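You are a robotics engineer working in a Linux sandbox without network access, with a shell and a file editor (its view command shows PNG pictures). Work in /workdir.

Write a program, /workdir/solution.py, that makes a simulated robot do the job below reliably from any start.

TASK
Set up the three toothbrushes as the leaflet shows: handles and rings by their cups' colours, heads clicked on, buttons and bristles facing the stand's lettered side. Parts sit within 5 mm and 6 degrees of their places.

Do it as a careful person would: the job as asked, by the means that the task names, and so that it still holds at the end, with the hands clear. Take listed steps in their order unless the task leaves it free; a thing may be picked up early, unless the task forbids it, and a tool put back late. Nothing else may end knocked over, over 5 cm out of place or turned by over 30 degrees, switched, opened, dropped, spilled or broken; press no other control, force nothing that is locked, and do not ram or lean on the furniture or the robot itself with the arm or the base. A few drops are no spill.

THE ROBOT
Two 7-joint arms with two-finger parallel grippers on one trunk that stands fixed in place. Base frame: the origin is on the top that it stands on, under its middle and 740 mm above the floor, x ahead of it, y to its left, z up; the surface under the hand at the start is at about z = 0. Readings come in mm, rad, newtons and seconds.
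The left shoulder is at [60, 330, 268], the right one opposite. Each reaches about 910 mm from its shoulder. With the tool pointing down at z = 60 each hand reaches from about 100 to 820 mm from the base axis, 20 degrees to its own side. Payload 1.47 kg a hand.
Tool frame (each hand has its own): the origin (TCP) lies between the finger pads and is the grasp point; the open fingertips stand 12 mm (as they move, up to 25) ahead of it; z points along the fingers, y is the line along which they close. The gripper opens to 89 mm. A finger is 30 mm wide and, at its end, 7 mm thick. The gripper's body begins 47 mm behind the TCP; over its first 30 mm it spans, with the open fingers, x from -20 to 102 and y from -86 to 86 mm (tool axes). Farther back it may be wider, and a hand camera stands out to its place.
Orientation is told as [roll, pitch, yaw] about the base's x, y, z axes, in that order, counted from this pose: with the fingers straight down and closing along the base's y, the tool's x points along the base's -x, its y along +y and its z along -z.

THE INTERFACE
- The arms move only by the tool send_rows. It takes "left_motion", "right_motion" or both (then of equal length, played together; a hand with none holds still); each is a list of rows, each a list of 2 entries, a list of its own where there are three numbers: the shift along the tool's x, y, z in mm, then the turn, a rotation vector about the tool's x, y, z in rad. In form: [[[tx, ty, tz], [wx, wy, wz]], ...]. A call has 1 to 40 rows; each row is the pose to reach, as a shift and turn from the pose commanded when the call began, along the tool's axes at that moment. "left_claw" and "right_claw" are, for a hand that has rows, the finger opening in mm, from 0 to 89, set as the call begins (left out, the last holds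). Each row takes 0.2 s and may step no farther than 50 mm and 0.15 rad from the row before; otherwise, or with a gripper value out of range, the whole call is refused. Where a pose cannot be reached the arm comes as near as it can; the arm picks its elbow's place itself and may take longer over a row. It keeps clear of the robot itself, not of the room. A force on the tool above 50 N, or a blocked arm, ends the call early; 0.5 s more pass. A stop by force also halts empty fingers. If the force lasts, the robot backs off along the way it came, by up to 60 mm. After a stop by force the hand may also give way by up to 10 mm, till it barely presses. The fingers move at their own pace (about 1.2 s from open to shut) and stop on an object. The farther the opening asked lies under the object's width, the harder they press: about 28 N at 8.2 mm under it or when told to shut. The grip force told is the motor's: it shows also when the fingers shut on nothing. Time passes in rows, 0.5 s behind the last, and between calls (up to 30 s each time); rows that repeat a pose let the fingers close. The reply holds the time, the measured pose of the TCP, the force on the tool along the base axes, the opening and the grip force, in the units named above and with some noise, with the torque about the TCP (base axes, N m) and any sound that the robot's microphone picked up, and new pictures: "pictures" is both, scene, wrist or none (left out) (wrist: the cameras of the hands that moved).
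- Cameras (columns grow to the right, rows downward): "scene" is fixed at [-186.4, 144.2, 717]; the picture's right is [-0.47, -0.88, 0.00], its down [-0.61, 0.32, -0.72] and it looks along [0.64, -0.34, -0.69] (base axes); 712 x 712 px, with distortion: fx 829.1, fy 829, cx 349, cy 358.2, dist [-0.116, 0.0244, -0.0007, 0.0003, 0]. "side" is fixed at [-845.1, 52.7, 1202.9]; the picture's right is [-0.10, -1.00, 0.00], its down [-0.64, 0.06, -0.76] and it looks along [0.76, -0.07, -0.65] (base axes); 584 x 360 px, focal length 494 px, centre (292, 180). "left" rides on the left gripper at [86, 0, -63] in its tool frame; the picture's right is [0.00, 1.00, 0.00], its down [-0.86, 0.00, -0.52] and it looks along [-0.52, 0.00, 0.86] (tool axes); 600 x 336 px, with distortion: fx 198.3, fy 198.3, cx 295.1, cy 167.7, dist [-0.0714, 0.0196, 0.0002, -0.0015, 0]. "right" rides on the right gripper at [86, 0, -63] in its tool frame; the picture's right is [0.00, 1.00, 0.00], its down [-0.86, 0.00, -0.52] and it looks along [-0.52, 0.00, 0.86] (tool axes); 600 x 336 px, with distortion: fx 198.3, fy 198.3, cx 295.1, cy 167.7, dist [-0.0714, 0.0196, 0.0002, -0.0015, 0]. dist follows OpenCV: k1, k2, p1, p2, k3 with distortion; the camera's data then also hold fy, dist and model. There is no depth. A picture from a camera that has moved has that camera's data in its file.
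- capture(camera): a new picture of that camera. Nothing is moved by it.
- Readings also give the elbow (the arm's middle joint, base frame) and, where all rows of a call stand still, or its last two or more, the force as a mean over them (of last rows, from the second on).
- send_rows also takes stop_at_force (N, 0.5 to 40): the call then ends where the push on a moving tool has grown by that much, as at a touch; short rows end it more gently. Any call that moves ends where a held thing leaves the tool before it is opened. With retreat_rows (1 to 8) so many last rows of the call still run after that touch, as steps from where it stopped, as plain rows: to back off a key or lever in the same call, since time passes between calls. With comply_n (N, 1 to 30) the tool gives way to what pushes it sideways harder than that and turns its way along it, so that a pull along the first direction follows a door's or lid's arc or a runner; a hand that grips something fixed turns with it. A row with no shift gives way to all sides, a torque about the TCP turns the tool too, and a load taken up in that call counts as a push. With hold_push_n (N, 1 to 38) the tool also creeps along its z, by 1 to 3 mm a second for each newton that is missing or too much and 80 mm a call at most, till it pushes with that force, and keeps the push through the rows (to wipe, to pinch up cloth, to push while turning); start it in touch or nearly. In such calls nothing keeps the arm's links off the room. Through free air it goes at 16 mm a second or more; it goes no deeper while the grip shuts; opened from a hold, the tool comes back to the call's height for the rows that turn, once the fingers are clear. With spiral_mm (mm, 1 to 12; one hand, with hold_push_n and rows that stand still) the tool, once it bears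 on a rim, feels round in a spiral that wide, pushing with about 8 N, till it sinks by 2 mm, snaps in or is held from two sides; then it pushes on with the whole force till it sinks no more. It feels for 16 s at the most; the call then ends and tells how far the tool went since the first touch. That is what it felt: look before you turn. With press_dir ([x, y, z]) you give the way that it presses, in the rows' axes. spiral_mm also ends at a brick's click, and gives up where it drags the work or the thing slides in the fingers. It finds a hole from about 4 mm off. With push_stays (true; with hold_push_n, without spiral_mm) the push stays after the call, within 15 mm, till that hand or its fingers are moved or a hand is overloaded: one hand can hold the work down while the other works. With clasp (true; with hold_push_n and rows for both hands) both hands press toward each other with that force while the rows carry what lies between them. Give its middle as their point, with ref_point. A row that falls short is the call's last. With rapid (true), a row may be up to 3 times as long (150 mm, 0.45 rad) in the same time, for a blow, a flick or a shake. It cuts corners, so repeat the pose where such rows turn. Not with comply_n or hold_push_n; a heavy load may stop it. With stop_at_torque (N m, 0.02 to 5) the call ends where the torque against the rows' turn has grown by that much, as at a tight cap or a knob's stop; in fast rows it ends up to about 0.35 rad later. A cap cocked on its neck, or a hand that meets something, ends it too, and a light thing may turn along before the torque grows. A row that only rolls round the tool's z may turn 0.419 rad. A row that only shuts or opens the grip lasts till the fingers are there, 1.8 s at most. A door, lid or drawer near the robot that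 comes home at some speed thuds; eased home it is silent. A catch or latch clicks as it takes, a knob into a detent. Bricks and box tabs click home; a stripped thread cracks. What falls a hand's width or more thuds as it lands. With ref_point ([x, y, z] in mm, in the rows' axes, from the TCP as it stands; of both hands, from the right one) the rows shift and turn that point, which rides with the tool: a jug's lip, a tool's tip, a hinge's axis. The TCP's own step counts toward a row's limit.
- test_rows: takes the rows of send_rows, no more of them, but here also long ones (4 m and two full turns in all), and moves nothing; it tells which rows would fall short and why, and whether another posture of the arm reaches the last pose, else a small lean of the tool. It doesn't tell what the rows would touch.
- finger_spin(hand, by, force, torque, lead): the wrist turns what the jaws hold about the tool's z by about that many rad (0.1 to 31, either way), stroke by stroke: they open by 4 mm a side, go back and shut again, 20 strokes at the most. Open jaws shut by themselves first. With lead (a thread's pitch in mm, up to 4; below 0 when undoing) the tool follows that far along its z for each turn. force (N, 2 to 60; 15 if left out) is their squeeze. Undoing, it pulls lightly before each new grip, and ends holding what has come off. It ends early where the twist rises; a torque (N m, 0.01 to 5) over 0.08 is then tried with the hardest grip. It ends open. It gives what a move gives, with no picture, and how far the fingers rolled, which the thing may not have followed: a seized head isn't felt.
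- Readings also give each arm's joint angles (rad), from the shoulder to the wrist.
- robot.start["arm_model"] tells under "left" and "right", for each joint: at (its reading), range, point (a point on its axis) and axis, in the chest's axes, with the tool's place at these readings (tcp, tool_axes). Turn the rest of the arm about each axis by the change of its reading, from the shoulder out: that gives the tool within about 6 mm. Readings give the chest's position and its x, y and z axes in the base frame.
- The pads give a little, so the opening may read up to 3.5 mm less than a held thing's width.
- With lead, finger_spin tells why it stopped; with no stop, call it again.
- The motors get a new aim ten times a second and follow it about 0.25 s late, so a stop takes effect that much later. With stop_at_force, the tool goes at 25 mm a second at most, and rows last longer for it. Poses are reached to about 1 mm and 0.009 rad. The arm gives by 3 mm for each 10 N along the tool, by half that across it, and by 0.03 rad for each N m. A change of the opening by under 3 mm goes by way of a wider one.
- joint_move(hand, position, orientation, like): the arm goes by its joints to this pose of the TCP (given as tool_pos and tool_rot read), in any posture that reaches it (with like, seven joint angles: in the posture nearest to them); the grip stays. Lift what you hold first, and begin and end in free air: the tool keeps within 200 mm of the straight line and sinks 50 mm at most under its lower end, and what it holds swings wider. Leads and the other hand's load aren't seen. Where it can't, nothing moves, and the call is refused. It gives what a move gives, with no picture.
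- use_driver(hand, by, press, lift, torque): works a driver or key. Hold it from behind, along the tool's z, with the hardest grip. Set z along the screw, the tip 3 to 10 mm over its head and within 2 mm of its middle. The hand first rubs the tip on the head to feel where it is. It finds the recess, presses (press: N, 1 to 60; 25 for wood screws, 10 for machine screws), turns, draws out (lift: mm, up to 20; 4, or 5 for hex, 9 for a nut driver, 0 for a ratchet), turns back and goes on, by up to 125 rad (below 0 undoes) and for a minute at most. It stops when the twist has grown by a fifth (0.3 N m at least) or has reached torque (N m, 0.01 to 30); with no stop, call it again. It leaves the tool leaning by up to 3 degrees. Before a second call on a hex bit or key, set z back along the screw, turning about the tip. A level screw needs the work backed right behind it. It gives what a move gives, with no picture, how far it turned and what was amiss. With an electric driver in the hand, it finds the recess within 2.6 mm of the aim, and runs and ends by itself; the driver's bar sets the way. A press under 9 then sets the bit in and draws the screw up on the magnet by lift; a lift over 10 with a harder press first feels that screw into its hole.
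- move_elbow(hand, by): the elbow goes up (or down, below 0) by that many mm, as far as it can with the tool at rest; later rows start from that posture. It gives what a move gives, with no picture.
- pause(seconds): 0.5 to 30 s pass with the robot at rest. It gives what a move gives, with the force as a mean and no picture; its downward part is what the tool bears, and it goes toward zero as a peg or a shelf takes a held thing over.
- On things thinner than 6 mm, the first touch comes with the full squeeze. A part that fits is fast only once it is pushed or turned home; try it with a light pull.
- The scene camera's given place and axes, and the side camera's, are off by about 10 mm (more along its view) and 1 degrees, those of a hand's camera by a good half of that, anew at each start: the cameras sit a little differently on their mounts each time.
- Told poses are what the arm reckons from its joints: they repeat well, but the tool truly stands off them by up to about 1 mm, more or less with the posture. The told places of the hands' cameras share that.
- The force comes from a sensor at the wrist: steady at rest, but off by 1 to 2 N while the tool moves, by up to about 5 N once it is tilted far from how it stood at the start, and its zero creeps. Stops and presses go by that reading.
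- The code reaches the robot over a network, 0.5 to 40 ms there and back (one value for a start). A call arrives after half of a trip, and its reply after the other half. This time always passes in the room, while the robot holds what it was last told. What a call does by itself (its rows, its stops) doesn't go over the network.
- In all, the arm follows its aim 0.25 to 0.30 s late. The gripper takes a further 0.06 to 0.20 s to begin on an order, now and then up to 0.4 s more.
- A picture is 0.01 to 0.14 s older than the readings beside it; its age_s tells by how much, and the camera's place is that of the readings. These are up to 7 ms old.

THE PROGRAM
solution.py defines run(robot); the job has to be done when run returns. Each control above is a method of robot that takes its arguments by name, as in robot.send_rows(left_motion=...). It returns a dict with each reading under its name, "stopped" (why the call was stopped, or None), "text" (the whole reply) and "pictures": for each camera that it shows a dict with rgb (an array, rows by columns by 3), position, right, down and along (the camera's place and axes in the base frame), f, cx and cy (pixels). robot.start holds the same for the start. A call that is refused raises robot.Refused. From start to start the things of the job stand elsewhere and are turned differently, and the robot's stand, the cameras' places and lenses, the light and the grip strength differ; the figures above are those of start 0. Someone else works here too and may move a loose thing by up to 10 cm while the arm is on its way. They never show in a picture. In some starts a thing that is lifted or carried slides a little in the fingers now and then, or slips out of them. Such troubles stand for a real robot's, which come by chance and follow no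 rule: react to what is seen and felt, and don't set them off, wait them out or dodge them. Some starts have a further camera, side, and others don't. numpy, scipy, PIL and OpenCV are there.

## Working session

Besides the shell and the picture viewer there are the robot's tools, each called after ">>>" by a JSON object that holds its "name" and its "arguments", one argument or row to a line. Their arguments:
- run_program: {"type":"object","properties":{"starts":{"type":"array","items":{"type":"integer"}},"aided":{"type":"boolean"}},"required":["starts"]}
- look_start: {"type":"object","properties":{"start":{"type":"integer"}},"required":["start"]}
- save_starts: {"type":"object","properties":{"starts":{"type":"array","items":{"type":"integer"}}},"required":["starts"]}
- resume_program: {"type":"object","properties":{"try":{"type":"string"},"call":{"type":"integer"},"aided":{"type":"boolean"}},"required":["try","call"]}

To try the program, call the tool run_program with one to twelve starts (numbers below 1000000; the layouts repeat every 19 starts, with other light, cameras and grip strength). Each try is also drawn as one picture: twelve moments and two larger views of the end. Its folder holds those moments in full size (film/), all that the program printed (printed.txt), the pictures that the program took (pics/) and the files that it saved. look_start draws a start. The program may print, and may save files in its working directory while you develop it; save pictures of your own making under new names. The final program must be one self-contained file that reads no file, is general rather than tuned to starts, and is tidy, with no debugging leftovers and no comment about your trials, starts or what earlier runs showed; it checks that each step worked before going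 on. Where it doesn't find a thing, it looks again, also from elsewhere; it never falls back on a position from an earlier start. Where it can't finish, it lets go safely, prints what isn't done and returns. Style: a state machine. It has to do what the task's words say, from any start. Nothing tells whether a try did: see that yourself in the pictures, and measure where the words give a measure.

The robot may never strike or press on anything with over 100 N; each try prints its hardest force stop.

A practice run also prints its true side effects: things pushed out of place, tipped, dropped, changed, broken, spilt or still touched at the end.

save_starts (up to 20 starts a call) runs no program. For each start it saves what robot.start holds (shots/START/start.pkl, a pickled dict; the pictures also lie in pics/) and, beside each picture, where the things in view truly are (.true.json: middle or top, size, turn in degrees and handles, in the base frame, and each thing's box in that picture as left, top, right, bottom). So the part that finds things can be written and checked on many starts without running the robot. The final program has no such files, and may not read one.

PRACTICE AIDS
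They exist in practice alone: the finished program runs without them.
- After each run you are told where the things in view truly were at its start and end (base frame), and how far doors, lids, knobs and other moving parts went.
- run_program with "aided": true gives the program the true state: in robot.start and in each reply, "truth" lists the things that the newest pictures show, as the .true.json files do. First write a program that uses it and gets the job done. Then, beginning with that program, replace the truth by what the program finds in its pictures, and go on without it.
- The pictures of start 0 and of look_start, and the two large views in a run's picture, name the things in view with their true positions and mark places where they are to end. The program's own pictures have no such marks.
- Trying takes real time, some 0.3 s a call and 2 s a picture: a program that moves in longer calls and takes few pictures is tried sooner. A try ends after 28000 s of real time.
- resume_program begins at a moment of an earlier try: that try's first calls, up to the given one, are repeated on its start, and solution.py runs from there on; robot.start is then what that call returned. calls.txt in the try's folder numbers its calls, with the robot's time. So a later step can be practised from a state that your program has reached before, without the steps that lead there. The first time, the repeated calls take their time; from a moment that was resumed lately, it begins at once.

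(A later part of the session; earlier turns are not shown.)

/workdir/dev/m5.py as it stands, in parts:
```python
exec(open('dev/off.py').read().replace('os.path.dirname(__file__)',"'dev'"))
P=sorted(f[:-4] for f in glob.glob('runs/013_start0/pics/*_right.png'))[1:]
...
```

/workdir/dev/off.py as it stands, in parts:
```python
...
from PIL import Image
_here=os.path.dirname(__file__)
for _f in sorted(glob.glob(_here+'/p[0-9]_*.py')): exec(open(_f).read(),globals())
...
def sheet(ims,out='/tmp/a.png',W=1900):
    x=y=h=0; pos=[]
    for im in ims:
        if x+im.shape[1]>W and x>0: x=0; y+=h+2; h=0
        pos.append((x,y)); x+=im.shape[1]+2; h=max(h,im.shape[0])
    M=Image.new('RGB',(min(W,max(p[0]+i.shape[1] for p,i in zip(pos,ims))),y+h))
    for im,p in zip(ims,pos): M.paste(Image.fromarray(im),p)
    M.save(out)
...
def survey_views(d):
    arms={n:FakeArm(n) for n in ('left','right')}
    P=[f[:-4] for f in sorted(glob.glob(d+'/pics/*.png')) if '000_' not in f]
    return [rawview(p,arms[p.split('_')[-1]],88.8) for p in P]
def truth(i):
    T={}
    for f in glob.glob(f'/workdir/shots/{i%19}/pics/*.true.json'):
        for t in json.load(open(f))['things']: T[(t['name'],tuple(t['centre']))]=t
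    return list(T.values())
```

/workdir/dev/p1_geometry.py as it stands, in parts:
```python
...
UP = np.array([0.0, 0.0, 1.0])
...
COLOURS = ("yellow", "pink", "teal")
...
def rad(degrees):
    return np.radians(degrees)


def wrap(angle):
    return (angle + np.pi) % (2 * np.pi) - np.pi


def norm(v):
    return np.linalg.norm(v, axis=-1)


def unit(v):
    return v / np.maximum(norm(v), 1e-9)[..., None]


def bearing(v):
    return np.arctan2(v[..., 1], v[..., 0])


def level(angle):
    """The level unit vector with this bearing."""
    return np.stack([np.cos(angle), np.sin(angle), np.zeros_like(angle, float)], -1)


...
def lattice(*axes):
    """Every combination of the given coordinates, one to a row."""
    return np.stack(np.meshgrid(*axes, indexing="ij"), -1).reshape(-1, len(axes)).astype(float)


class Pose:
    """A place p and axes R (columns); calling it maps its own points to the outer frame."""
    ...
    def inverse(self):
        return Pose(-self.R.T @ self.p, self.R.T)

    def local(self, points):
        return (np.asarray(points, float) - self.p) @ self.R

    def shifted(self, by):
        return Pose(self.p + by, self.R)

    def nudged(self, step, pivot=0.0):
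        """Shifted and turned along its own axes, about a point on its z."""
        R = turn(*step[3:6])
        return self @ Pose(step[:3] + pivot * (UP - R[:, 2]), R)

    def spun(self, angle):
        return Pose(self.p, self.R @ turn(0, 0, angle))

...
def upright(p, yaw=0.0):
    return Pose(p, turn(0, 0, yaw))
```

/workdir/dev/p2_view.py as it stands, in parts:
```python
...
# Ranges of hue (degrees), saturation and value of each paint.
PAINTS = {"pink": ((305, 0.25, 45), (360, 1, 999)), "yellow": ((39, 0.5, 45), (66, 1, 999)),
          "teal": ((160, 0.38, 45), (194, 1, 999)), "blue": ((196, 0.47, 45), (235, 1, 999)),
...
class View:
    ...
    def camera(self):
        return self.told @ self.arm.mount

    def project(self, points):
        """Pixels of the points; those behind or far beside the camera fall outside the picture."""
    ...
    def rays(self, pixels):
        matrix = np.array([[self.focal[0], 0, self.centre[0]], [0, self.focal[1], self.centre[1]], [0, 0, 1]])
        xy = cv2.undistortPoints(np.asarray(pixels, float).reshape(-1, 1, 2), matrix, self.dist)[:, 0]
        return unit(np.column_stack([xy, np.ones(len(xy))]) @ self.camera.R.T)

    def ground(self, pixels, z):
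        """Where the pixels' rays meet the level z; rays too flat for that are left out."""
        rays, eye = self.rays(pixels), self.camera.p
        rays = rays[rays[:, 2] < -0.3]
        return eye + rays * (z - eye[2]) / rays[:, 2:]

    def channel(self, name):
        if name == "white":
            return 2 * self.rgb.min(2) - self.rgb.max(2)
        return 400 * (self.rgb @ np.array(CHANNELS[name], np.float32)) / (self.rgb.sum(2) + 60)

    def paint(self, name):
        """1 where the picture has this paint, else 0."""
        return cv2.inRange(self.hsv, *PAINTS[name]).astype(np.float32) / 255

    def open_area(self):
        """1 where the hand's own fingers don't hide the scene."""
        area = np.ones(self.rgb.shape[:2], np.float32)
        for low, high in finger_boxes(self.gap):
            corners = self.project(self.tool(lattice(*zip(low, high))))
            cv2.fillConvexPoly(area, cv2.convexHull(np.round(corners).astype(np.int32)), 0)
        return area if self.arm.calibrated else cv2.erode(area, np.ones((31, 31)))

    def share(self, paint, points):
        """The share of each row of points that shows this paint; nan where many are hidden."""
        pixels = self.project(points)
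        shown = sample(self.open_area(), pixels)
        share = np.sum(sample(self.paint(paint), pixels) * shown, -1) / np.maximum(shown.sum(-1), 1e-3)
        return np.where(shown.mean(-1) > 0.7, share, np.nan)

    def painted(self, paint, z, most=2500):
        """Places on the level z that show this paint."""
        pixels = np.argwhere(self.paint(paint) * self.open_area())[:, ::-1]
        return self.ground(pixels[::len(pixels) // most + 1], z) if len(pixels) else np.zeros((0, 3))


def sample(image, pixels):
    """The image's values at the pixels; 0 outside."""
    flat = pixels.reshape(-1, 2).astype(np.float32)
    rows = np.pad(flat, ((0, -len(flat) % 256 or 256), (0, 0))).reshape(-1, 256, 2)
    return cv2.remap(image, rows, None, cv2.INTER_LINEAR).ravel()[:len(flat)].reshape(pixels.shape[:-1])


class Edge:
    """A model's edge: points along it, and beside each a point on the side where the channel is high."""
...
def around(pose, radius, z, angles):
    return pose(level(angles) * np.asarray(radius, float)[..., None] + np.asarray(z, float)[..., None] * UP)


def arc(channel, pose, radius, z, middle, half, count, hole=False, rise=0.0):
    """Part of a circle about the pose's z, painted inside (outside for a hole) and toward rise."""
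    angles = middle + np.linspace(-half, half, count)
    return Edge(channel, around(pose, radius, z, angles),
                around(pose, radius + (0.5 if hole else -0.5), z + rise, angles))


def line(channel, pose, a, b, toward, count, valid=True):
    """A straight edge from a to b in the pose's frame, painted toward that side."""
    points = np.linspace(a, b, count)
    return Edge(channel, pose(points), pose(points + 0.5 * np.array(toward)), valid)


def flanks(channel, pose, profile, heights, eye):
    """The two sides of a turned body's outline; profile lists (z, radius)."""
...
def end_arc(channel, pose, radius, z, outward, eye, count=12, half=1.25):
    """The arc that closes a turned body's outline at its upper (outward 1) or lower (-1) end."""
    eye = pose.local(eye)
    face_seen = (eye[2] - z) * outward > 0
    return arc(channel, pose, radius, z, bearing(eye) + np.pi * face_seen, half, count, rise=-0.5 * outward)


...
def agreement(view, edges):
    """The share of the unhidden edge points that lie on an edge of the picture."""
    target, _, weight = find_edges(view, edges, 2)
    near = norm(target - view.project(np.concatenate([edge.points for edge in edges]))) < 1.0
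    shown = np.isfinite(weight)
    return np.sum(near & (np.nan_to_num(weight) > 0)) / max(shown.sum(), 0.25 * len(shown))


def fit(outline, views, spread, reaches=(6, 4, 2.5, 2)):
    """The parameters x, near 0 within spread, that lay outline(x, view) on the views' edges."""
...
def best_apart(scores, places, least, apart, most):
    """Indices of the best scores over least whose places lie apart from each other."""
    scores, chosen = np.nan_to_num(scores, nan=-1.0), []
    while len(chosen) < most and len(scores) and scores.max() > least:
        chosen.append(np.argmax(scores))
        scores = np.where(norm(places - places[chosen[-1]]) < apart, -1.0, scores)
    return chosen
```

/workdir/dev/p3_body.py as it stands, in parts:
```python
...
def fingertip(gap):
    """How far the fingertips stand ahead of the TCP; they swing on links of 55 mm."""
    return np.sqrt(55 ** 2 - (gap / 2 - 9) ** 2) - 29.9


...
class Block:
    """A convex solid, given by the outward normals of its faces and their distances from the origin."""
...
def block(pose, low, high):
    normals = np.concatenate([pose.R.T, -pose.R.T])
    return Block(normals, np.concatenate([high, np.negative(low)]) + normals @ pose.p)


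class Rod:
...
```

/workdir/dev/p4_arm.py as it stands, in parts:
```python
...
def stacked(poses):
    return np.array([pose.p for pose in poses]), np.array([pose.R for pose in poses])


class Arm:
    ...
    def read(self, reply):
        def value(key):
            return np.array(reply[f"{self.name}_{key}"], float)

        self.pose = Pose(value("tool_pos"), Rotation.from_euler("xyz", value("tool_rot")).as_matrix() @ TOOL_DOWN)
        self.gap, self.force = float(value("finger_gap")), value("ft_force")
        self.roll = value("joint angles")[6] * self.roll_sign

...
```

View /tmp/a.png

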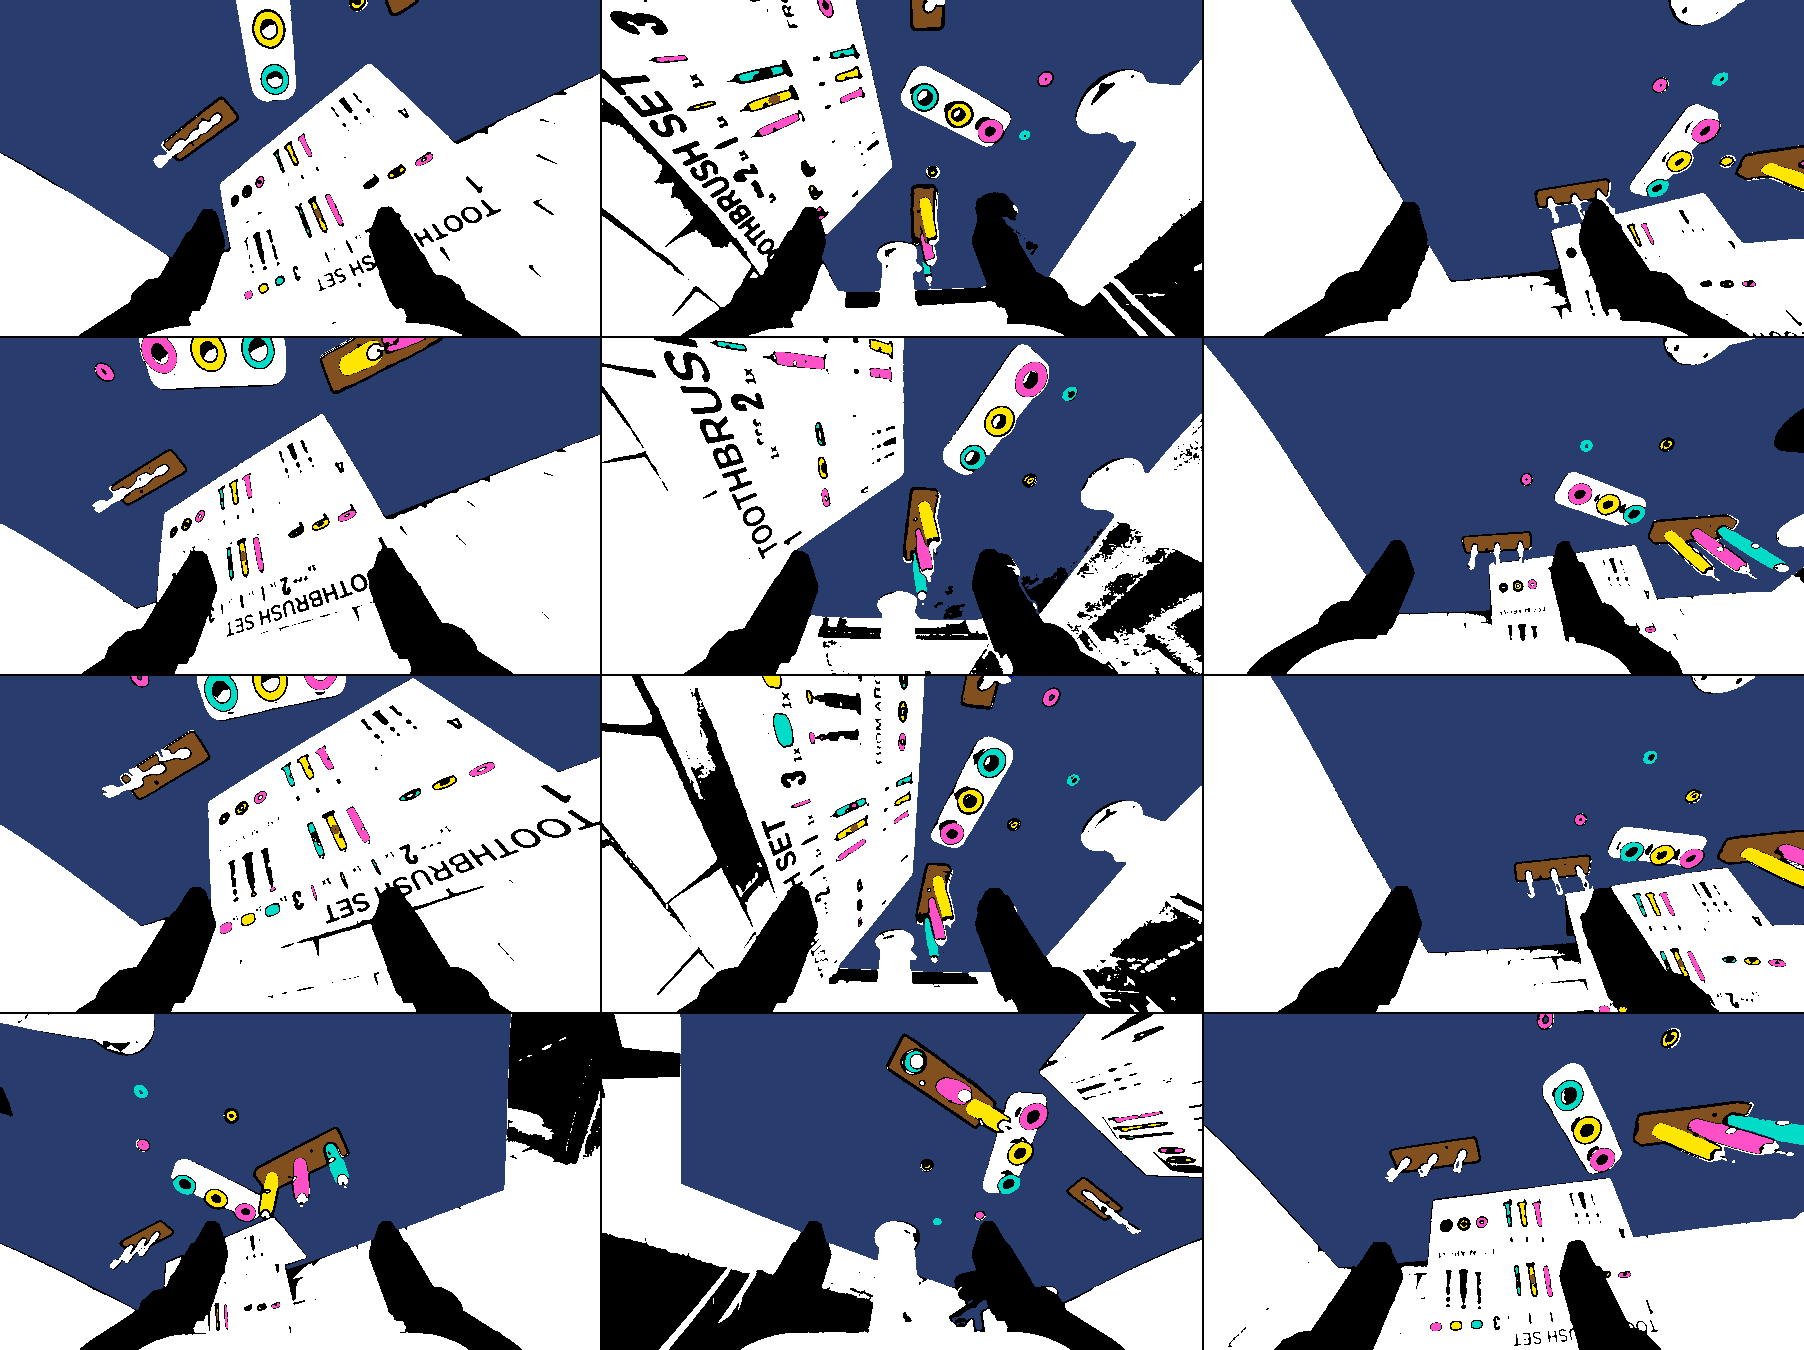

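```bash
cd /workdir; sed -i 's/"yellow": ((39, 0.5, 45), (66, 1, 999))/"yellow": ((39, 0.36, 45), (75, 1, 999))/' dev/p2_view.py
cat > dev/p5_things.py <<'EOF'


# ----------------------------------------------------------------------------
# The things of the job. Each has its front (button, bristles, lettering) toward its own -y.
# ----------------------------------------------------------------------------

FRONT = np.array([0.0, -1.0, 0.0])


def circle(radius, z, count):
    """Points round the z axis, beginning at the front."""
    return around(Pose(), radius, z, np.linspace(-np.pi / 2, 1.5 * np.pi, count, endpoint=False))


def facing(pose, eye):
    """The cosine of the angle about the pose's z between its front and the eye."""
    return unit(pose.local(eye)[:2]) @ FRONT[:2]


def likeness(view, paint, p, R, inside, outside):
    """For each frame: how well the paint fills the inside points and spares the outside ones."""
    inside, outside = (points @ R.transpose(0, 2, 1) + p[:, None] for points in (inside, outside))
    return view.share(paint, inside) - view.share(paint, outside)


def axes_toward(eye, p, axis):
    """Axes with this z whose front is turned to the eye."""
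    x = unit(np.cross(p - eye, axis))
    return np.stack(np.broadcast_arrays(x, np.cross(axis, x), axis), -1)


class Part:
    """A turned part; its pose lies at the middle of its foot, with z along it.

    PROFILE lists (z, radius). INSIDE and OUTSIDE are points in and beside its outline as seen from
    the front. MARK shows MARK_PAINT where the front is. RACKED is its foot's height in its rack,
    SEAT that in the finished toothbrush, and ENTRY how far it slides to get there.
    """

    MARK = None

    def __init__(self, name, paint):
        self.name, self.paint = name, paint
        self.height, self.girth = self.PROFILE[-1][0], self.PROFILE[0][1]
        self.pose, self.faced = None, False
        self.done, self.tries = False, 0

    @property
    def lying(self):
        return self.pose.tilt > rad(40)

    def radius(self, z):
        return np.interp(z, *np.transpose(self.PROFILE))

    def hull(self):
        heights = np.linspace(0, self.height, self.height // 14 + 2)
        return np.concatenate([circle(self.radius(z), z, 8) for z in heights])

    def distance(self, points):
        q = self.pose.local(points)
        z = q[..., 2]
        return np.maximum(norm(q[..., :2]) - np.maximum(self.radius(z), 7), np.maximum(-z, z - self.height))

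    def likeness(self, view, p, axis):
        return likeness(view, self.paint, p, axes_toward(view.camera.p, p, axis), self.INSIDE, self.OUTSIDE)

    def guesses(self, view, allowed, foot):
        """The poses that best explain the picture: upright with the foot at this height, or lying (None)."""
        if foot is None:
            spots = view.painted(self.paint, self.girth, 500, allowed)
            axis = np.tile(level(rad(np.arange(0, 360, 7.5))), (len(spots), 1))
            spots = np.repeat(spots, 48, 0)
        else:
            spots = view.painted(self.paint, foot + self.INSIDE[0, 2], 4000, allowed)
            axis = np.tile(UP, (len(spots), 1))
        R = axes_toward(view.camera.p, spots, axis)
        p = spots - R @ self.INSIDE[0]
        return [Pose(p[k], R[k]) for k in best_apart(self.likeness(view, p, axis), spots, 0.5, 25, 5)]

    def turned_to_mark(self, pose, view):
        """The pose spun so that its front lies on the mark in the picture; None if none shows."""
        angles = rad(np.arange(0, 360, 4))
        poses = [pose.spun(angle) for angle in angles]
        shares = np.nan_to_num(view.share(self.MARK_PAINT, np.array([spun(self.MARK) for spun in poses])))
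        shares *= [facing(spun, view.camera.p) > self.MARK_SEEN for spun in poses]
        if shares.max() < 0.5:
            return None
        near = np.abs(wrap(angles - angles[np.argmax(shares)])) < rad(40)
        return pose.spun(bearing((shares ** 4 * near) @ level(angles)))

    def nip(self, lean):
        """A point in the tool frame, and the height on the upright part at which it is to lie."""
        return np.zeros(3), self.HOLD


class Handle(Part):
    PROFILE = ((0, 13.7), (80, 13.7), (95, 13.5), (110, 13.0), (125, 11.9), (138, 11.0), (138.1, 7.3),
               (146, 7.3), (146.1, 2.2), (166, 2.2))
    INSIDE = lattice((0, -7, 7), (0,), (105, 35, 50, 65, 80, 118, 130))
    OUTSIDE = np.concatenate([lattice((-21, 21), (0,), (70, 90, 110, 130)), lattice((-6, 6), (12,), (160, 170))])
    MARK, MARK_PAINT, MARK_SEEN = lattice((-3.5, 0, 3.5), (-14,), (91.5, 94, 96.5)), "grey", 0.35
    RACKED, SEAT, ENTRY = 5.0, 8.0, 26.0
    HOLD, LYING_HOLD, OPENING, WIDTH = 130.0, 62.0, 52.0, 25.0

    def __init__(self, colour):
        super().__init__(f"{colour} handle", colour)
        self.ringed = False

    def crown(self, pose, eye):
        """The edges of the shoulder round the neck, or of the ring that sits there."""
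        if self.ringed:
            return Ring.top(self.paint, pose.shifted(138 * pose.axis), eye)
        far = end_arc(self.paint, pose, 11.0, 138, 1, eye, 10, 1.5)
        far.valid = np.abs(np.linspace(-1.5, 1.5, 10)) > 0.9
        return [far, arc(self.paint, pose, 7.3, 138, bearing(pose.local(eye)), 1.2, 8, hole=True)]

    def button(self, pose, eye):
        round_x = circle(1.0, 0, 16)[:, [0, 2, 1]]
        rim, beside = (pose(round_x * radius + (0, -14, 94)) for radius in (6.0, 6.5))
        return [Edge(self.paint, rim, beside, facing(pose, eye) > 0.45)]

    def outline(self, pose, eye, faced):
        heights = np.arange(6, 136, 4.0)
        sunk = pose.p[2] < 20 and pose.tilt < rad(40)
        edges = flanks(self.paint, pose, self.PROFILE, heights, eye)
        edges.append(end_arc(self.paint, pose, 13.4, 0, -1, eye, 8))
        for edge, hidden in zip(edges, (heights < 55, heights < 55, True)):
            edge.valid = edge.valid & ~np.logical_and(sunk, hidden)
        return edges + self.crown(pose, eye) + (self.button(pose, eye) if faced else [])


class Ring(Part):
    PROFILE = ((0, 11.5), (8, 11.5))
    INSIDE, OUTSIDE = circle(9.5, 6.5, 10), circle(19, 4, 10)
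    RACKED, SEAT, ENTRY = 16.0, 146.0, 28.0
    LYING_HOLD, OPENING, WIDTH = 4.0, 42.0, 22.5

    def __init__(self, colour):
        super().__init__(f"{colour} ring", colour)

    @staticmethod
    def top(paint, pose, eye):
        near = bearing(pose.local(eye))
        return [end_arc(paint, pose, 11.2, 8, 1, eye, 12, 1.5), arc(paint, pose, 7.5, 8, near, 1.0, 6, hole=True)]

    def outline(self, pose, eye, faced):
        return self.top(self.paint, pose, eye) + [end_arc(self.paint, pose, 11.2, 0, -1, eye, 12, 1.5)]

    def nip(self, lean):
        return np.array([9 * np.sign(lean), 0, fingertip(self.WIDTH)]), 1.0 + 6 * abs(np.sin(lean))


class Head(Part):
    PROFILE = ((0, 8.1), (19, 8.1), (36, 4.0), (52, 3.4), (54, 11.5), (79, 11.5))
    INSIDE = np.concatenate([lattice((0,), (0,), (14, 4, 24, 34, 44, 54)), lattice((-3.5, 3.5), (0,), (8, 18, 62, 72))])
    OUTSIDE = np.concatenate([lattice((-14, 14), (0,), (8, 24, 38)), lattice((-4, 4), (-12,), (-10,)),
                              lattice((-4, 4), (12,), (92,))])
    MARK, MARK_PAINT, MARK_SEEN = lattice((0,), (-5, -6.5, -8, -9.5), (76.5,)), "blue", -2.0
    RACKED, SEAT, ENTRY = 12.0, 154.0, 20.0
    HOLD, LYING_HOLD, OPENING, WIDTH = 56.0, 44.0, 34.0, 11.0

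    def __init__(self, number):
        super().__init__(f"brush head {number}", "white")

    def stripe(self, pose, eye):
        """The sides of the blue middle row of tufts."""
        ahead = facing(pose, eye) > 0.9
        return [edge for side in (-1, 1) for edge in (
            line("blue", pose, (1.4 * side, -10.8, 57), (1.4 * side, -10.8, 76), (-side, 0, 0), 10, ahead),
            line("blue", pose, (1.4 * side, -9, 76), (1.4 * side, -4, 76), (-side, 0, 0), 4))]

    def outline(self, pose, eye, faced):
        edges = flanks("white", pose, self.PROFILE, np.arange(2, 42, 3.0), eye)
        edges.append(end_arc("white", pose, 8.1, 0, -1, eye, 8, 1.1))
        if not faced:
            return edges
        ahead = facing(pose, eye) > 0.9
        plate = [line("white", pose, (5.8 * side, -1, 68), (5.8 * side, -1, 77), (-side, 0, 0), 5, ahead)
                 for side in (-1, 1)]
        ends = [line("blue", pose, (-0.4, -10.8, 56.1), (0.4, -10.8, 56.1), UP, 3, ahead)]
        return edges + plate + ends + self.stripe(pose, eye)


class Stand:
    """The charging stand; its pose lies on the bench under the middle cup."""

    SPACING = 76.0
    RIM, BESIDE = circle(20, 33, 12), circle(32, 32, 12)

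    def __init__(self):
        self.pose, self.order, self.filled = None, None, set()

    def cup(self, colour, pose=None):
        return (pose or self.pose) @ Pose((self.SPACING * (self.order.index(colour) - 1), 0, 0))

    def solids(self):
        return [block(self.pose, (-115, -46, 0), (115, 34, 9)), block(self.pose, (-101, -25, 0), (101, 25, 34))]

    def outline(self, pose, eye):
        edges = []
        for colour in self.order:
            cup = self.cup(colour, pose)
            seen = cup.local(eye)
            edges.append(end_arc(colour, cup, 24.7, 30.1, -1, eye, 14, 1.5))
            if colour not in self.filled:
                near, far = (arc(colour, cup, 14.7, 29.8, bearing(seen) + side, 1.25, 10, hole=True)
                             for side in (0, np.pi))
                near.valid = near.valid & (norm(seen[:2]) < 0.8 * (seen[2] - 34))
                edges += [near, far, end_arc(colour, cup, 24.4, 33, 1, eye)]
        return edges

    def search(self, view, allowed):
        """Score, pose and order of colours of the best row of three rims in the picture."""
        def rims(colour, p):
            return likeness(view, colour, p, np.tile(np.eye(3), (len(p), 1, 1)), self.RIM, self.BESIDE)

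        best, yaws = (0.0, None, None), rad(np.arange(0, 360, 2))
        for order in [self.order] if self.order else [COLOURS[k:] + COLOURS[:k] for k in range(3)]:
            spots = view.painted(order[1], 33, 2000, allowed) - self.RIM[0]
            middle = rims(order[1], spots)
            for k in best_apart(middle, spots, 0.2, 12, 4):
                reach = self.SPACING * level(yaws)
                scores = np.nan_to_num([rims(order[0], spots[k] - reach), rims(order[2], spots[k] + reach)])
                scores = cv2.blur((middle[k] + scores.sum(0))[:, None] / 3, (1, 3))[:, 0]
                if scores.max() > best[0]:
                    best = scores.max(), upright(spots[k], yaws[np.argmax(scores)]), order
        return best

    def face_lettering(self, views):
        """Turns the pose's front to the side that bears the lettering."""
        ink = np.zeros(2)
        for view, (k, side) in itertools.product(views, enumerate((-1, 1))):
            band = self.pose(lattice(np.arange(-70, 70), side * np.arange(22, 45), (8,))).reshape(140, -1, 3)
            shade = sample(view.rgb.min(2), view.project(band))
            print_on_white = cv2.morphologyEx(shade, cv2.MORPH_BLACKHAT, np.ones((1, 11)))
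            ink[k] += np.mean(print_on_white * (shade + print_on_white > 130))
        if ink[1] > ink[0]:
            self.pose, self.order = self.pose.spun(np.pi), self.order[::-1]
        return ink


class Leaflet:
    """The leaning leaflet; its pose lies at the middle of its lower edge."""

    HALF, DEPTH, TOP = 210.0, 193.0, np.array([0.0, 130.0, 265.0])

    def __init__(self, pose):
        self.pose = pose

    def solid(self):
        box = block(self.pose, (-self.HALF, -2, 0), (self.HALF, self.DEPTH, self.TOP[2]))
        face = self.pose.R @ unit(np.cross((1, 0, 0), self.TOP))
        return Block([*box.normals, face], [*box.offsets, face @ self.pose.p + 3])

    def outline(self, pose):
        ends = [np.array([side * self.HALF, 0, 0]) for side in (-1, 1)]
        return ([line("white", pose, *ends, self.TOP / 265, 40)]
                + [line("white", pose, end, end + 0.5 * self.TOP, -end / self.HALF, 12) for end in ends])
EOF
python3 - <<'EOF'
s=open('/workdir/dev/p2_view.py').read()
a=s.index('    def ground('); b=s.index('    def channel(')
s=s[:a]+s[b:]
a=s.index('    def painted('); b=s.index('def sample(')
s=s[:a]+'''    def painted(self, paint, z, most, allowed):
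        """Up to so many allowed places on the level z that show this paint."""
        rays, eye = self.rays(np.argwhere(self.paint(paint) * self.open_area())[:, ::-1]), self.camera.p
        rays = rays[rays[:, 2] < -0.3]
        places = eye + rays * (z - eye[2]) / rays[:, 2:]
        places = places[allowed(places)]
        return places[::len(places) // most + 1]


'''+s[b:]
s=s.replace('''        xy = cv2.undistortPoints(np.asarray(pixels, float).reshape(-1, 1, 2), matrix, self.dist)[:, 0]
''','''        xy = cv2.undistortPoints(pixels[:, None].astype(float), matrix, self.dist)[:, 0] if len(pixels) else pixels
''')
s=s.replace('''    rows = np.pad(flat, ((0, -len(flat) % 256 or 256), (0, 0))).reshape(-1, 256, 2)''','''    rows = np.pad(flat, ((0, 256 - len(flat) % 256), (0, 0))).reshape(-1, 256, 2)''')
open('/workdir/dev/p2_view.py','w').write(s)
EOF
cat > dev/p6_bench.py <<'EOF'


# ----------------------------------------------------------------------------
# What is known about the bench
# ----------------------------------------------------------------------------

CELL = 6.0
FLOOR = lattice(np.arange(-300, 1200, CELL), np.arange(-1080, 1080, CELL), (0,)).reshape(250, 360, 3)
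WALL_ROOM = 25.0
# How far a pose may be off in x, y, z and about them: on a known support, anywhere, and in the fingers.
STANDING = (10, 10, 0.3, 0.012, 0.012, 0.2)
ANYHOW = (10, 10, 10, 0.2, 0.2, 0.2)
GRIPPED = (2, 2, 2, 0.03, 0.03, 0.1)
AGREES = 0.55


def floor_map(views, paint):
    """For each cell of FLOOR: 1 if a view shows this paint there, -1 if they show others, 0 if unseen."""
    result = np.zeros(FLOOR.shape[:2], np.float32)
    for view in views:
        pixels = view.project(FLOOR)
        shown = (sample(view.open_area(), pixels) > 0.9) & (unit(FLOOR - view.camera.p)[..., 2] < -0.33)
        result[shown & (result == 0)] = -1
        result[shown & (sample(view.paint(paint), pixels) > 0.5)] = 1
    return result


def patches(mask, least):
    """The x and y of the cells of each connected patch of at least this area."""
    count, labels = cv2.connectedComponents(cv2.morphologyEx(mask.astype(np.uint8), cv2.MORPH_OPEN, np.ones((3, 3))))
    cells = [FLOOR[labels == label][:, :2].astype(np.float32) for label in range(1, count)]
    return [patch for patch in cells if len(patch) * CELL ** 2 >= least]


def measure(part, guess, views, spread, faced, pivot=0.0):
    """The part's pose fitted to the views, and how well the worst of them agrees."""
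    x = fit(lambda x, view: part.outline(guess.nudged(x, pivot), view.camera.p, faced), views, spread)
    pose = guess.nudged(x, pivot)
    return pose, min(agreement(view, part.outline(pose, view.camera.p, faced)) for view in views)


class Bench:
    def __init__(self, columns):
        self.columns = columns
        self.stand, self.leaflet, self.walls, self.racks = Stand(), None, [], []
        self.handles = {colour: Handle(colour) for colour in COLOURS}
        self.rings = {colour: Ring(colour) for colour in COLOURS}
        self.heads = [Head(number) for number in (1, 2, 3)]
        self.parts = [*self.handles.values(), *self.rings.values(), *self.heads]

    def furniture(self):
        return self.walls + ([self.leaflet.solid()] if self.leaflet else [])

    def solids(self, but=()):
        solids = [Block([UP], [-4])] + self.furniture() + self.racks
        if self.stand.pose and self.stand not in but:
            solids += self.stand.solids()
        return solids + [part for part in self.parts if part.pose and part not in but]

    def open_places(self, eye):
        """A test for places that can hold a part and can be seen from the eye."""
        def allowed(places):
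            free = norm(places[:, :2]) < 1050
            for solid in self.walls + self.columns:
                free &= solid.distance(places) > (-WALL_ROOM if solid in self.walls else 12)
            if self.leaflet:
                sight = places[:, None] + np.linspace(0, 0.9, 12)[:, None] * (eye - places[:, None])
                free &= (self.leaflet.solid().distance(sight).min(1) > 4) & (
                    self.leaflet.solid().distance(places * (1, 1, 0)) > 4)
            return free

        return allowed

    def map_room(self, views):
        """Finds the leaflet, the walls and the racks from where the bench's top shows."""
        top = floor_map(views, "bench")
        self.find_leaflet(top, views)
        if not self.leaflet:
            return
        behind = self.leaflet.pose(lattice((-Leaflet.HALF, Leaflet.HALF), (0, Leaflet.DEPTH), (0,)))
        rim = cv2.convexHull(np.concatenate(patches(top > 0, 20000) + [behind[:, :2].astype(np.float32)]))
        rim = np.pad(cv2.approxPolyDP(rim, CELL, True)[:, 0], ((0, 0), (0, 1)))
        outward = unit(np.cross(np.roll(rim, -1, 0) - rim, UP))
        # Only the side that the leaflet faces is taken to be open; any other edge may have a wall.
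        self.walls = [Block([-normal], [WALL_ROOM - normal @ corner]) for normal, corner in zip(outward, rim)
                      if normal @ self.leaflet.pose.R[:, 1] > -0.35]
        wood = (floor_map(views, "wood") > 0) & (top <= 0)
        self.racks = []
        for patch in patches(cv2.morphologyEx(wood.astype(np.uint8), cv2.MORPH_CLOSE, np.ones((3, 3))), 3500):
            middle, size, degrees = cv2.minAreaRect(patch)
            if cv2.pointPolygonTest(rim[:, :2], middle, True) > 20:
                half = np.array(size) / 2
                self.racks.append(block(upright((*middle, 0), rad(degrees)), (*-half, 0), (*half, 24)))

    def find_leaflet(self, top, views):
        """The leaflet's foot is a straight edge of its width, with bench before it and at both ends."""
        offsets = lattice(np.arange(-45, 46), np.arange(-45, 46), (0,)).reshape(91, 91, 3) * CELL
        best = 0.55, None
        for yaw in rad(np.arange(0, 360, 3)):
            x, y, _ = np.moveaxis(upright((0, 0, 0), yaw).local(offsets), -1, 0)
            under = (np.abs(x) < Leaflet.HALF - 10) & (y > 3) & (y < 60)
            before = (np.abs(x) < Leaflet.HALF) & (y < -3) & (y > -30)
            beside = (np.abs(np.abs(x) - Leaflet.HALF - 25) < 18) & (y > -10) & (y < 40)
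            pattern = 0.3 * before / before.sum() + 0.3 * beside / beside.sum() - 0.4 * under / under.sum()
            scores = cv2.filter2D(top, -1, pattern.astype(np.float32), borderType=cv2.BORDER_CONSTANT)
            if scores.max() > best[0]:
                best = scores.max(), upright(FLOOR.reshape(-1, 3)[np.argmax(scores)], yaw)
        if best[1]:
            self.leaflet = Leaflet(best[1])
            x = fit(lambda x, _: self.leaflet.outline(best[1].nudged(x)), views, (10, 10, 0.01, 1e-4, 1e-4, 0.03))
            self.leaflet.pose = best[1].nudged(x)

    def find_stand(self, views):
        score, pose, order = max((self.stand.search(view, self.open_places(view.camera.p)) for view in views),
                                 key=lambda found: found[0])
        if score > 0.4:
            self.stand.order = order
            self.move_stand(pose)
        return score > 0.4

    def move_stand(self, pose):
        for part in self.parts:
            if part.done:
                part.pose = pose @ self.stand.pose.inverse() @ part.pose
        self.stand.pose = pose

    def track_stand(self, view):
        """Measures the stand anew, searching for it if it has been moved."""
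        for _ in range(2):
            guess = self.stand.pose
            x = fit(lambda x, _: self.stand.outline(guess.nudged(x), view.camera.p), [view],
                    (5, 5, 0.01, 1e-4, 1e-4, 0.03))
            if agreement(view, self.stand.outline(guess.nudged(x), view.camera.p)) > AGREES:
                self.move_stand(upright(guess.nudged(x).p * (1, 1, 0), guess.nudged(x).yaw))
                return True
            if not self.find_stand([view]):
                break
        return False

    def calibrate(self, arm, views):
        """Finds how the hand camera truly sits from views of the stand's rims from several sides."""
        arm.mount = Pose()
        seen = [self.stand.search(view, self.open_places(view.camera.p))[1] for view in views]
        if None in seen:
            return False
        terms = np.vstack([np.hstack([np.eye(2), -view.camera.R[:2]]) for view in views])
        rough = np.linalg.lstsq(terms, np.concatenate([pose.p[:2] for pose in seen]), rcond=1e-3)[0]
        yaw = bearing(sum(pose.R[:, 0] for pose in seen))

        def stand_pose(x):
            arm.mount = Pose(rough[2:]).nudged(x)
            return upright((*rough[:2] + x[6:8], 0), yaw + x[8])

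        x = fit(lambda x, view: self.stand.outline(stand_pose(x), view.camera.p), views,
                (5, 5, 5, 0.01, 0.01, 0.01, 10, 10, 0.05), (8, 6, 4, 3, 2))
        pose = stand_pose(x)
        arm.calibrated = all(agreement(view, self.stand.outline(pose, view.camera.p)) > 0.75 for view in views)
        if arm.calibrated:
            self.move_stand(pose)
        return arm.calibrated

    def support(self, part, p):
        """The height at which the part's foot rests at this place."""
        low = p * (1, 1, 0) + 4 * UP
        if self.stand.pose and self.stand.solids()[0].distance(low) < 0:
            return Handle.SEAT
        return part.RACKED if any(rack.distance(low) < 0 for rack in self.racks) else 0.0

    def candidates(self, part, view, lying):
        """Poses of the part that the picture suggests, but for those that something known explains."""
        allowed = self.open_places(view.camera.p)
        if lying:
            poses = part.guesses(view, allowed, None)
        else:
            poses = [pose for foot in {0.0, Handle.SEAT, part.RACKED} for pose in part.guesses(view, allowed, foot)
                     if abs(self.support(part, pose.p) - foot) < 1]
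        others = [other for other in self.parts if other.pose and other is not part]
        return [pose for pose in poses
                if all(other.distance(pose((0, 0, part.height / 2))) > 5 for other in others)]

    def find(self, part, views):
        """Sets the part's pose to the candidate that the views together bear out best."""
        part.pose, part.faced = None, False
        for lying in (False, True):
            poses = [pose for view in views for pose in self.candidates(part, view, lying)]
            if not poses:
                continue
            p, R = stacked(poses)
            scores = np.array([part.likeness(view, p, R[..., 2]) for view in views])
            support = np.nansum(np.clip(scores, 0, 1) ** 2, 0) / (np.isfinite(scores).sum(0) + 0.5)
            print("   find", part.name, lying, support.round(2).max())
            if support.max() > 0.2:
                part.pose = poses[np.argmax(support)]
                return True
        return False
EOF
cat > dev/t1.py <<'EOF'
exec(open('dev/off.py').read().replace('os.path.dirname(__file__)',"'dev'"))
import time
ims=[]
for i in (1,2,4,5,10,16):
    V=survey_views(f'runs/014_start{i}'); T=truth(i); t=time.time()
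    B=Bench([Rod((60,s*330,0),(60,s*330,268),65) for s in (1,-1)])
    B.map_room(V); t1=time.time()-t
    tl=[x for x in T if x['name']=='leaflet'][0]; TL=upright(np.array(tl['centre'])*(1,1,0),rad(tl['yaw']))
    print(i,'leaflet',TL.local(B.leaflet.pose.p),np.degrees(wrap(B.leaflet.pose.yaw-TL.yaw)).round(1),len(B.walls),len(B.racks),round(t1,1))
    ok=B.find_stand(V); ts=[x for x in T if 'stand' in x['name']][0]
    print('  stand',ok,B.stand.pose.p-ts['centre'],np.degrees(B.stand.pose.yaw).round(),ts['yaw'],B.stand.order)
    for part in B.parts:
        t=time.time(); ok=B.find(part,V)
        key=part.name.split(); c=[np.array(x['centre']) for x in T if (key[0] in x['name'] and key[1] in x['name'])]
        if ok: print('   ',part.name,min((part.pose.p-x for x in c),key=lambda d:norm(d[:2]))[:2].round(),part.pose.p[2].round(),part.lying,round(time.time()-t,1))
    top=floor_map(V,'bench'); im=np.zeros((*top.shape,3),np.uint8); im[top>0]=(60,80,140); im[top<0]=(120,120,120)
    for k,s in enumerate(B.solids()[1:]): im[np.abs(s.distance(FLOOR+UP*15*(not isinstance(s,Ring))+UP*4))<4]=(255,255,0)
    ims.append(cv2.resize(im[::-1,::-1],None,fx=1.7,fy=1.7,interpolation=cv2.INTER_NEAREST))
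sheet(ims)
EOF
python3 dev/t1.py 2>&1 | paste -sd' ' | sed 's/ \([0-9]* leaflet\)/\n\1/g; s/  */ /g'
```

```text
Traceback (most recent call last): File "/workdir/dev/t1.py", line 7, in <module> B.map_room(V); t1=time.time()-t ~~~~~~~~~~^^^ File "<string>", line 91, in map_room cv2.error: OpenCV(4.12.0) /io/opencv/modules/imgproc/src/geometry.cpp:105: error: (-215:Assertion failed) total >= 0 && (depth == CV_32S || depth == CV_32F) in function 'pointPolygonTest' 
```

View /tmp/a.png

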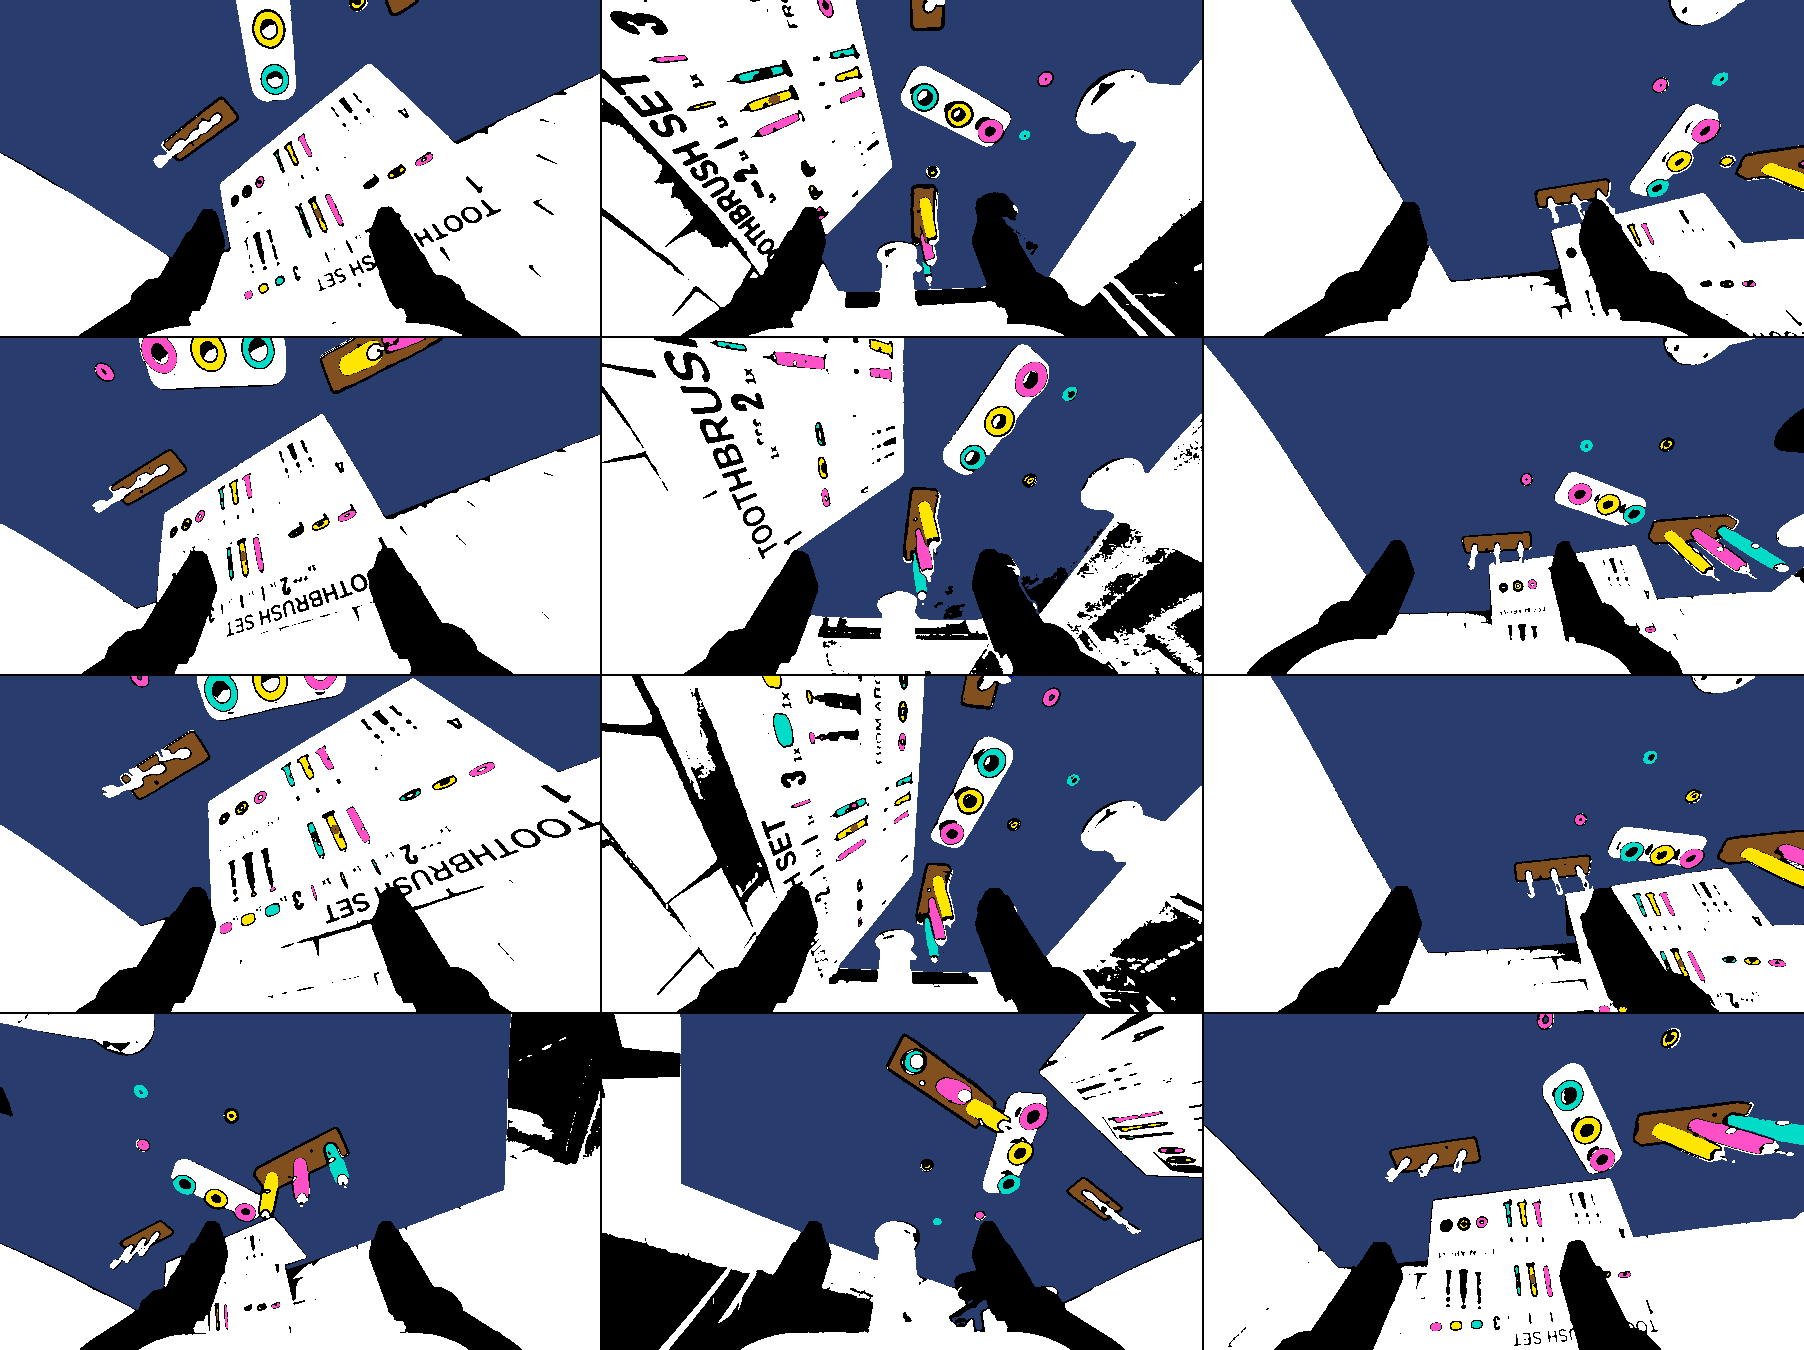

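```bash
cd /workdir; python3 - <<'EOF'
s=open('dev/p6_bench.py').read()
s=s.replace('''        rim = np.pad(cv2.approxPolyDP(rim, CELL, True)[:, 0], ((0, 0), (0, 1)))
        outward = unit(np.cross(np.roll(rim, -1, 0) - rim, UP))
''','''        corners = np.pad(cv2.approxPolyDP(rim, CELL, True)[:, 0], ((0, 0), (0, 1)))
        outward = unit(np.cross(np.roll(corners, -1, 0) - corners, UP))
''').replace('zip(outward, rim)','zip(outward, corners)').replace('rim[:, :2], middle','rim, middle')
open('dev/p6_bench.py','w').write(s)
EOF
python3 dev/t1.py 2>&1 | paste -sd' ' | sed 's/ \([0-9]* leaflet\)/\n\1/g; s/  */ /g; s/find [a-z]* [a-z]* [0-9]* *//g'
```

```text
1 leaflet [ 1.2 -91.71 -0. ] -0.8 9 2 0.8 stand True [ 5.64 -9.68 -17. ] 100.0 -80.0 ('teal', 'yellow', 'pink') False 0.49 yellow handle [-6. 1.] 5.0 False 0.2 False 0.63 pink handle [-8. -5.] 5.0 False 0.1 False 0.55 teal handle [-5. -0.] 5.0 False 0.1 False 0.24 yellow ring [-1. 4.] 0.0 False 0.2 False 0.2 pink ring [-2. -1.] 0.0 False 0.1 False 0.29 teal ring [12. 6.] 0.0 False 0.1 False 0.36 brush head 1 [-577. 397.] 0.0 False 1.8 False 0.33 brush head 2 [-6. -6.] 12.0 False 1.7 False 0.32 brush head 3 [9. 2.] 12.0 False 1.7
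2 leaflet [ 5.53 -95.91 -0. ] 0.4 10 2 0.8 stand True [ 4.72 -23.25 -17. ] -72.0 109.0 ('teal', 'yellow', 'pink') False 0.67 yellow handle [ 7. -3.] 5.0 False 0.2 False 0.62 pink handle [ 8. -1.] 5.0 False 0.2 False 0.43 teal handle [-7. 1.] 5.0 False 0.1 False 0.4 yellow ring [ 16. -18.] 0.0 False 0.2 False 0.23 pink ring [ 7. -7.] 0.0 False 0.2 False 0.23 teal ring [7. 9.] 0.0 False 0.1 False 0.48 brush head 1 [11. -6.] 12.0 False 1.8 False 0.39 brush head 2 [ 8. -4.] 12.0 False 1.7 False 0.29 brush head 3 [ 7. -5.] 12.0 False 1.7
4 leaflet [ 5.74 -83.4 -0. ] -2.9 7 2 0.8 stand True [ 1.74 -21.82 -17. ] 28.0 -151.0 ('teal', 'yellow', 'pink') False 0.53 yellow handle [ 5. -5.] 5.0 False 0.2 False 0.64 pink handle [2. 4.] 5.0 False 0.1 False 0.6 teal handle [-5. 2.] 5.0 False 0.1 False 0.29 yellow ring [0. 3.] 0.0 False 0.1 False 0.3 pink ring [ 3. 10.] 0.0 False 0.1 False 0.37 teal ring [4. 8.] 0.0 False 0.1 False 0.37 brush head 1 [112. 881.] 0.0 False 1.5 False 0.35 brush head 2 [ -0. -16.] 12.0 False 1.5 False 0.3 brush head 3 [ 0. -19.] 12.0 False 1.4
5 leaflet [ 0.01 -97.35 -0. ] -0.2 6 2 0.8 stand True [ -8.98 3.29 -17. ] -162.0 17.0 ('teal', 'yellow', 'pink') False 0.7 yellow handle [-0. -1.] 5.0 False 0.1 False 0.45 pink handle [13. 0.] 5.0 False 0.1 True 0.4 teal handle [-152. 51.] 14.0 True 0.3 False 0.29 yellow ring [-6. 1.] 0.0 False 0.1 False 0.28 pink ring [7. 4.] 0.0 False 0.1 False 0.33 teal ring [10. 1.] 0.0 False 0.1 False 0.69 brush head 1 [-0. -3.] 12.0 False 1.7 False 0.6 brush head 2 [-5. 7.] 12.0 False 1.7 False 0.48 brush head 3 [-5. 7.] 12.0 False 1.8
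10 leaflet [ 4.21 -97.32 0. ] 0.1 8 2 0.8 stand True [ 10.63 5.19 -17. ] 120.0 -60.0 ('teal', 'yellow', 'pink') False 0.69 yellow handle [-7. 6.] 5.0 False 0.2 False 0.62 pink handle [-2. 7.] 5.0 False 0.1 False 0.46 teal handle [0. 8.] 5.0 False 0.1 False 0.3 yellow ring [-9. 11.] 0.0 False 0.1 False 0.37 pink ring [-0. 0.] 0.0 False 0.1 False 0.29 teal ring [-9. 8.] 0.0 False 0.1 False 0.59 brush head 1 [-1. -7.] 12.0 False 1.8 False 0.59 brush head 2 [-5. -1.] 12.0 False 1.8 False 0.43 brush head 3 [-7. 2.] 12.0 False 1.8
16 leaflet [ 11.77 -82.74 -0. ] 2.0 7 2 0.8 stand True [ 2.68 -2.54 -17. ] 110.0 -70.0 ('teal', 'yellow', 'pink') False 0.78 yellow handle [-4. 4.] 5.0 False 0.2 False 0.73 pink handle [-2. 2.] 5.0 False 0.1 False 0.3 teal handle [ 2. -0.] 5.0 False 0.1 False 0.24 yellow ring [ 0. -1.] 0.0 False 0.2 False 0.29 pink ring [-4. -5.] 0.0 False 0.1 False 0.31 teal ring [-4. -5.] 0.0 False 0.1 False 0.32 brush head 1 [13. -1.] 0.0 False 1.5 False 0.3 brush head 2 [-29. 287.] 8.0 False 1.5 False 0.29 brush head 3 [-3. 5.] 12.0 False 1.5
```

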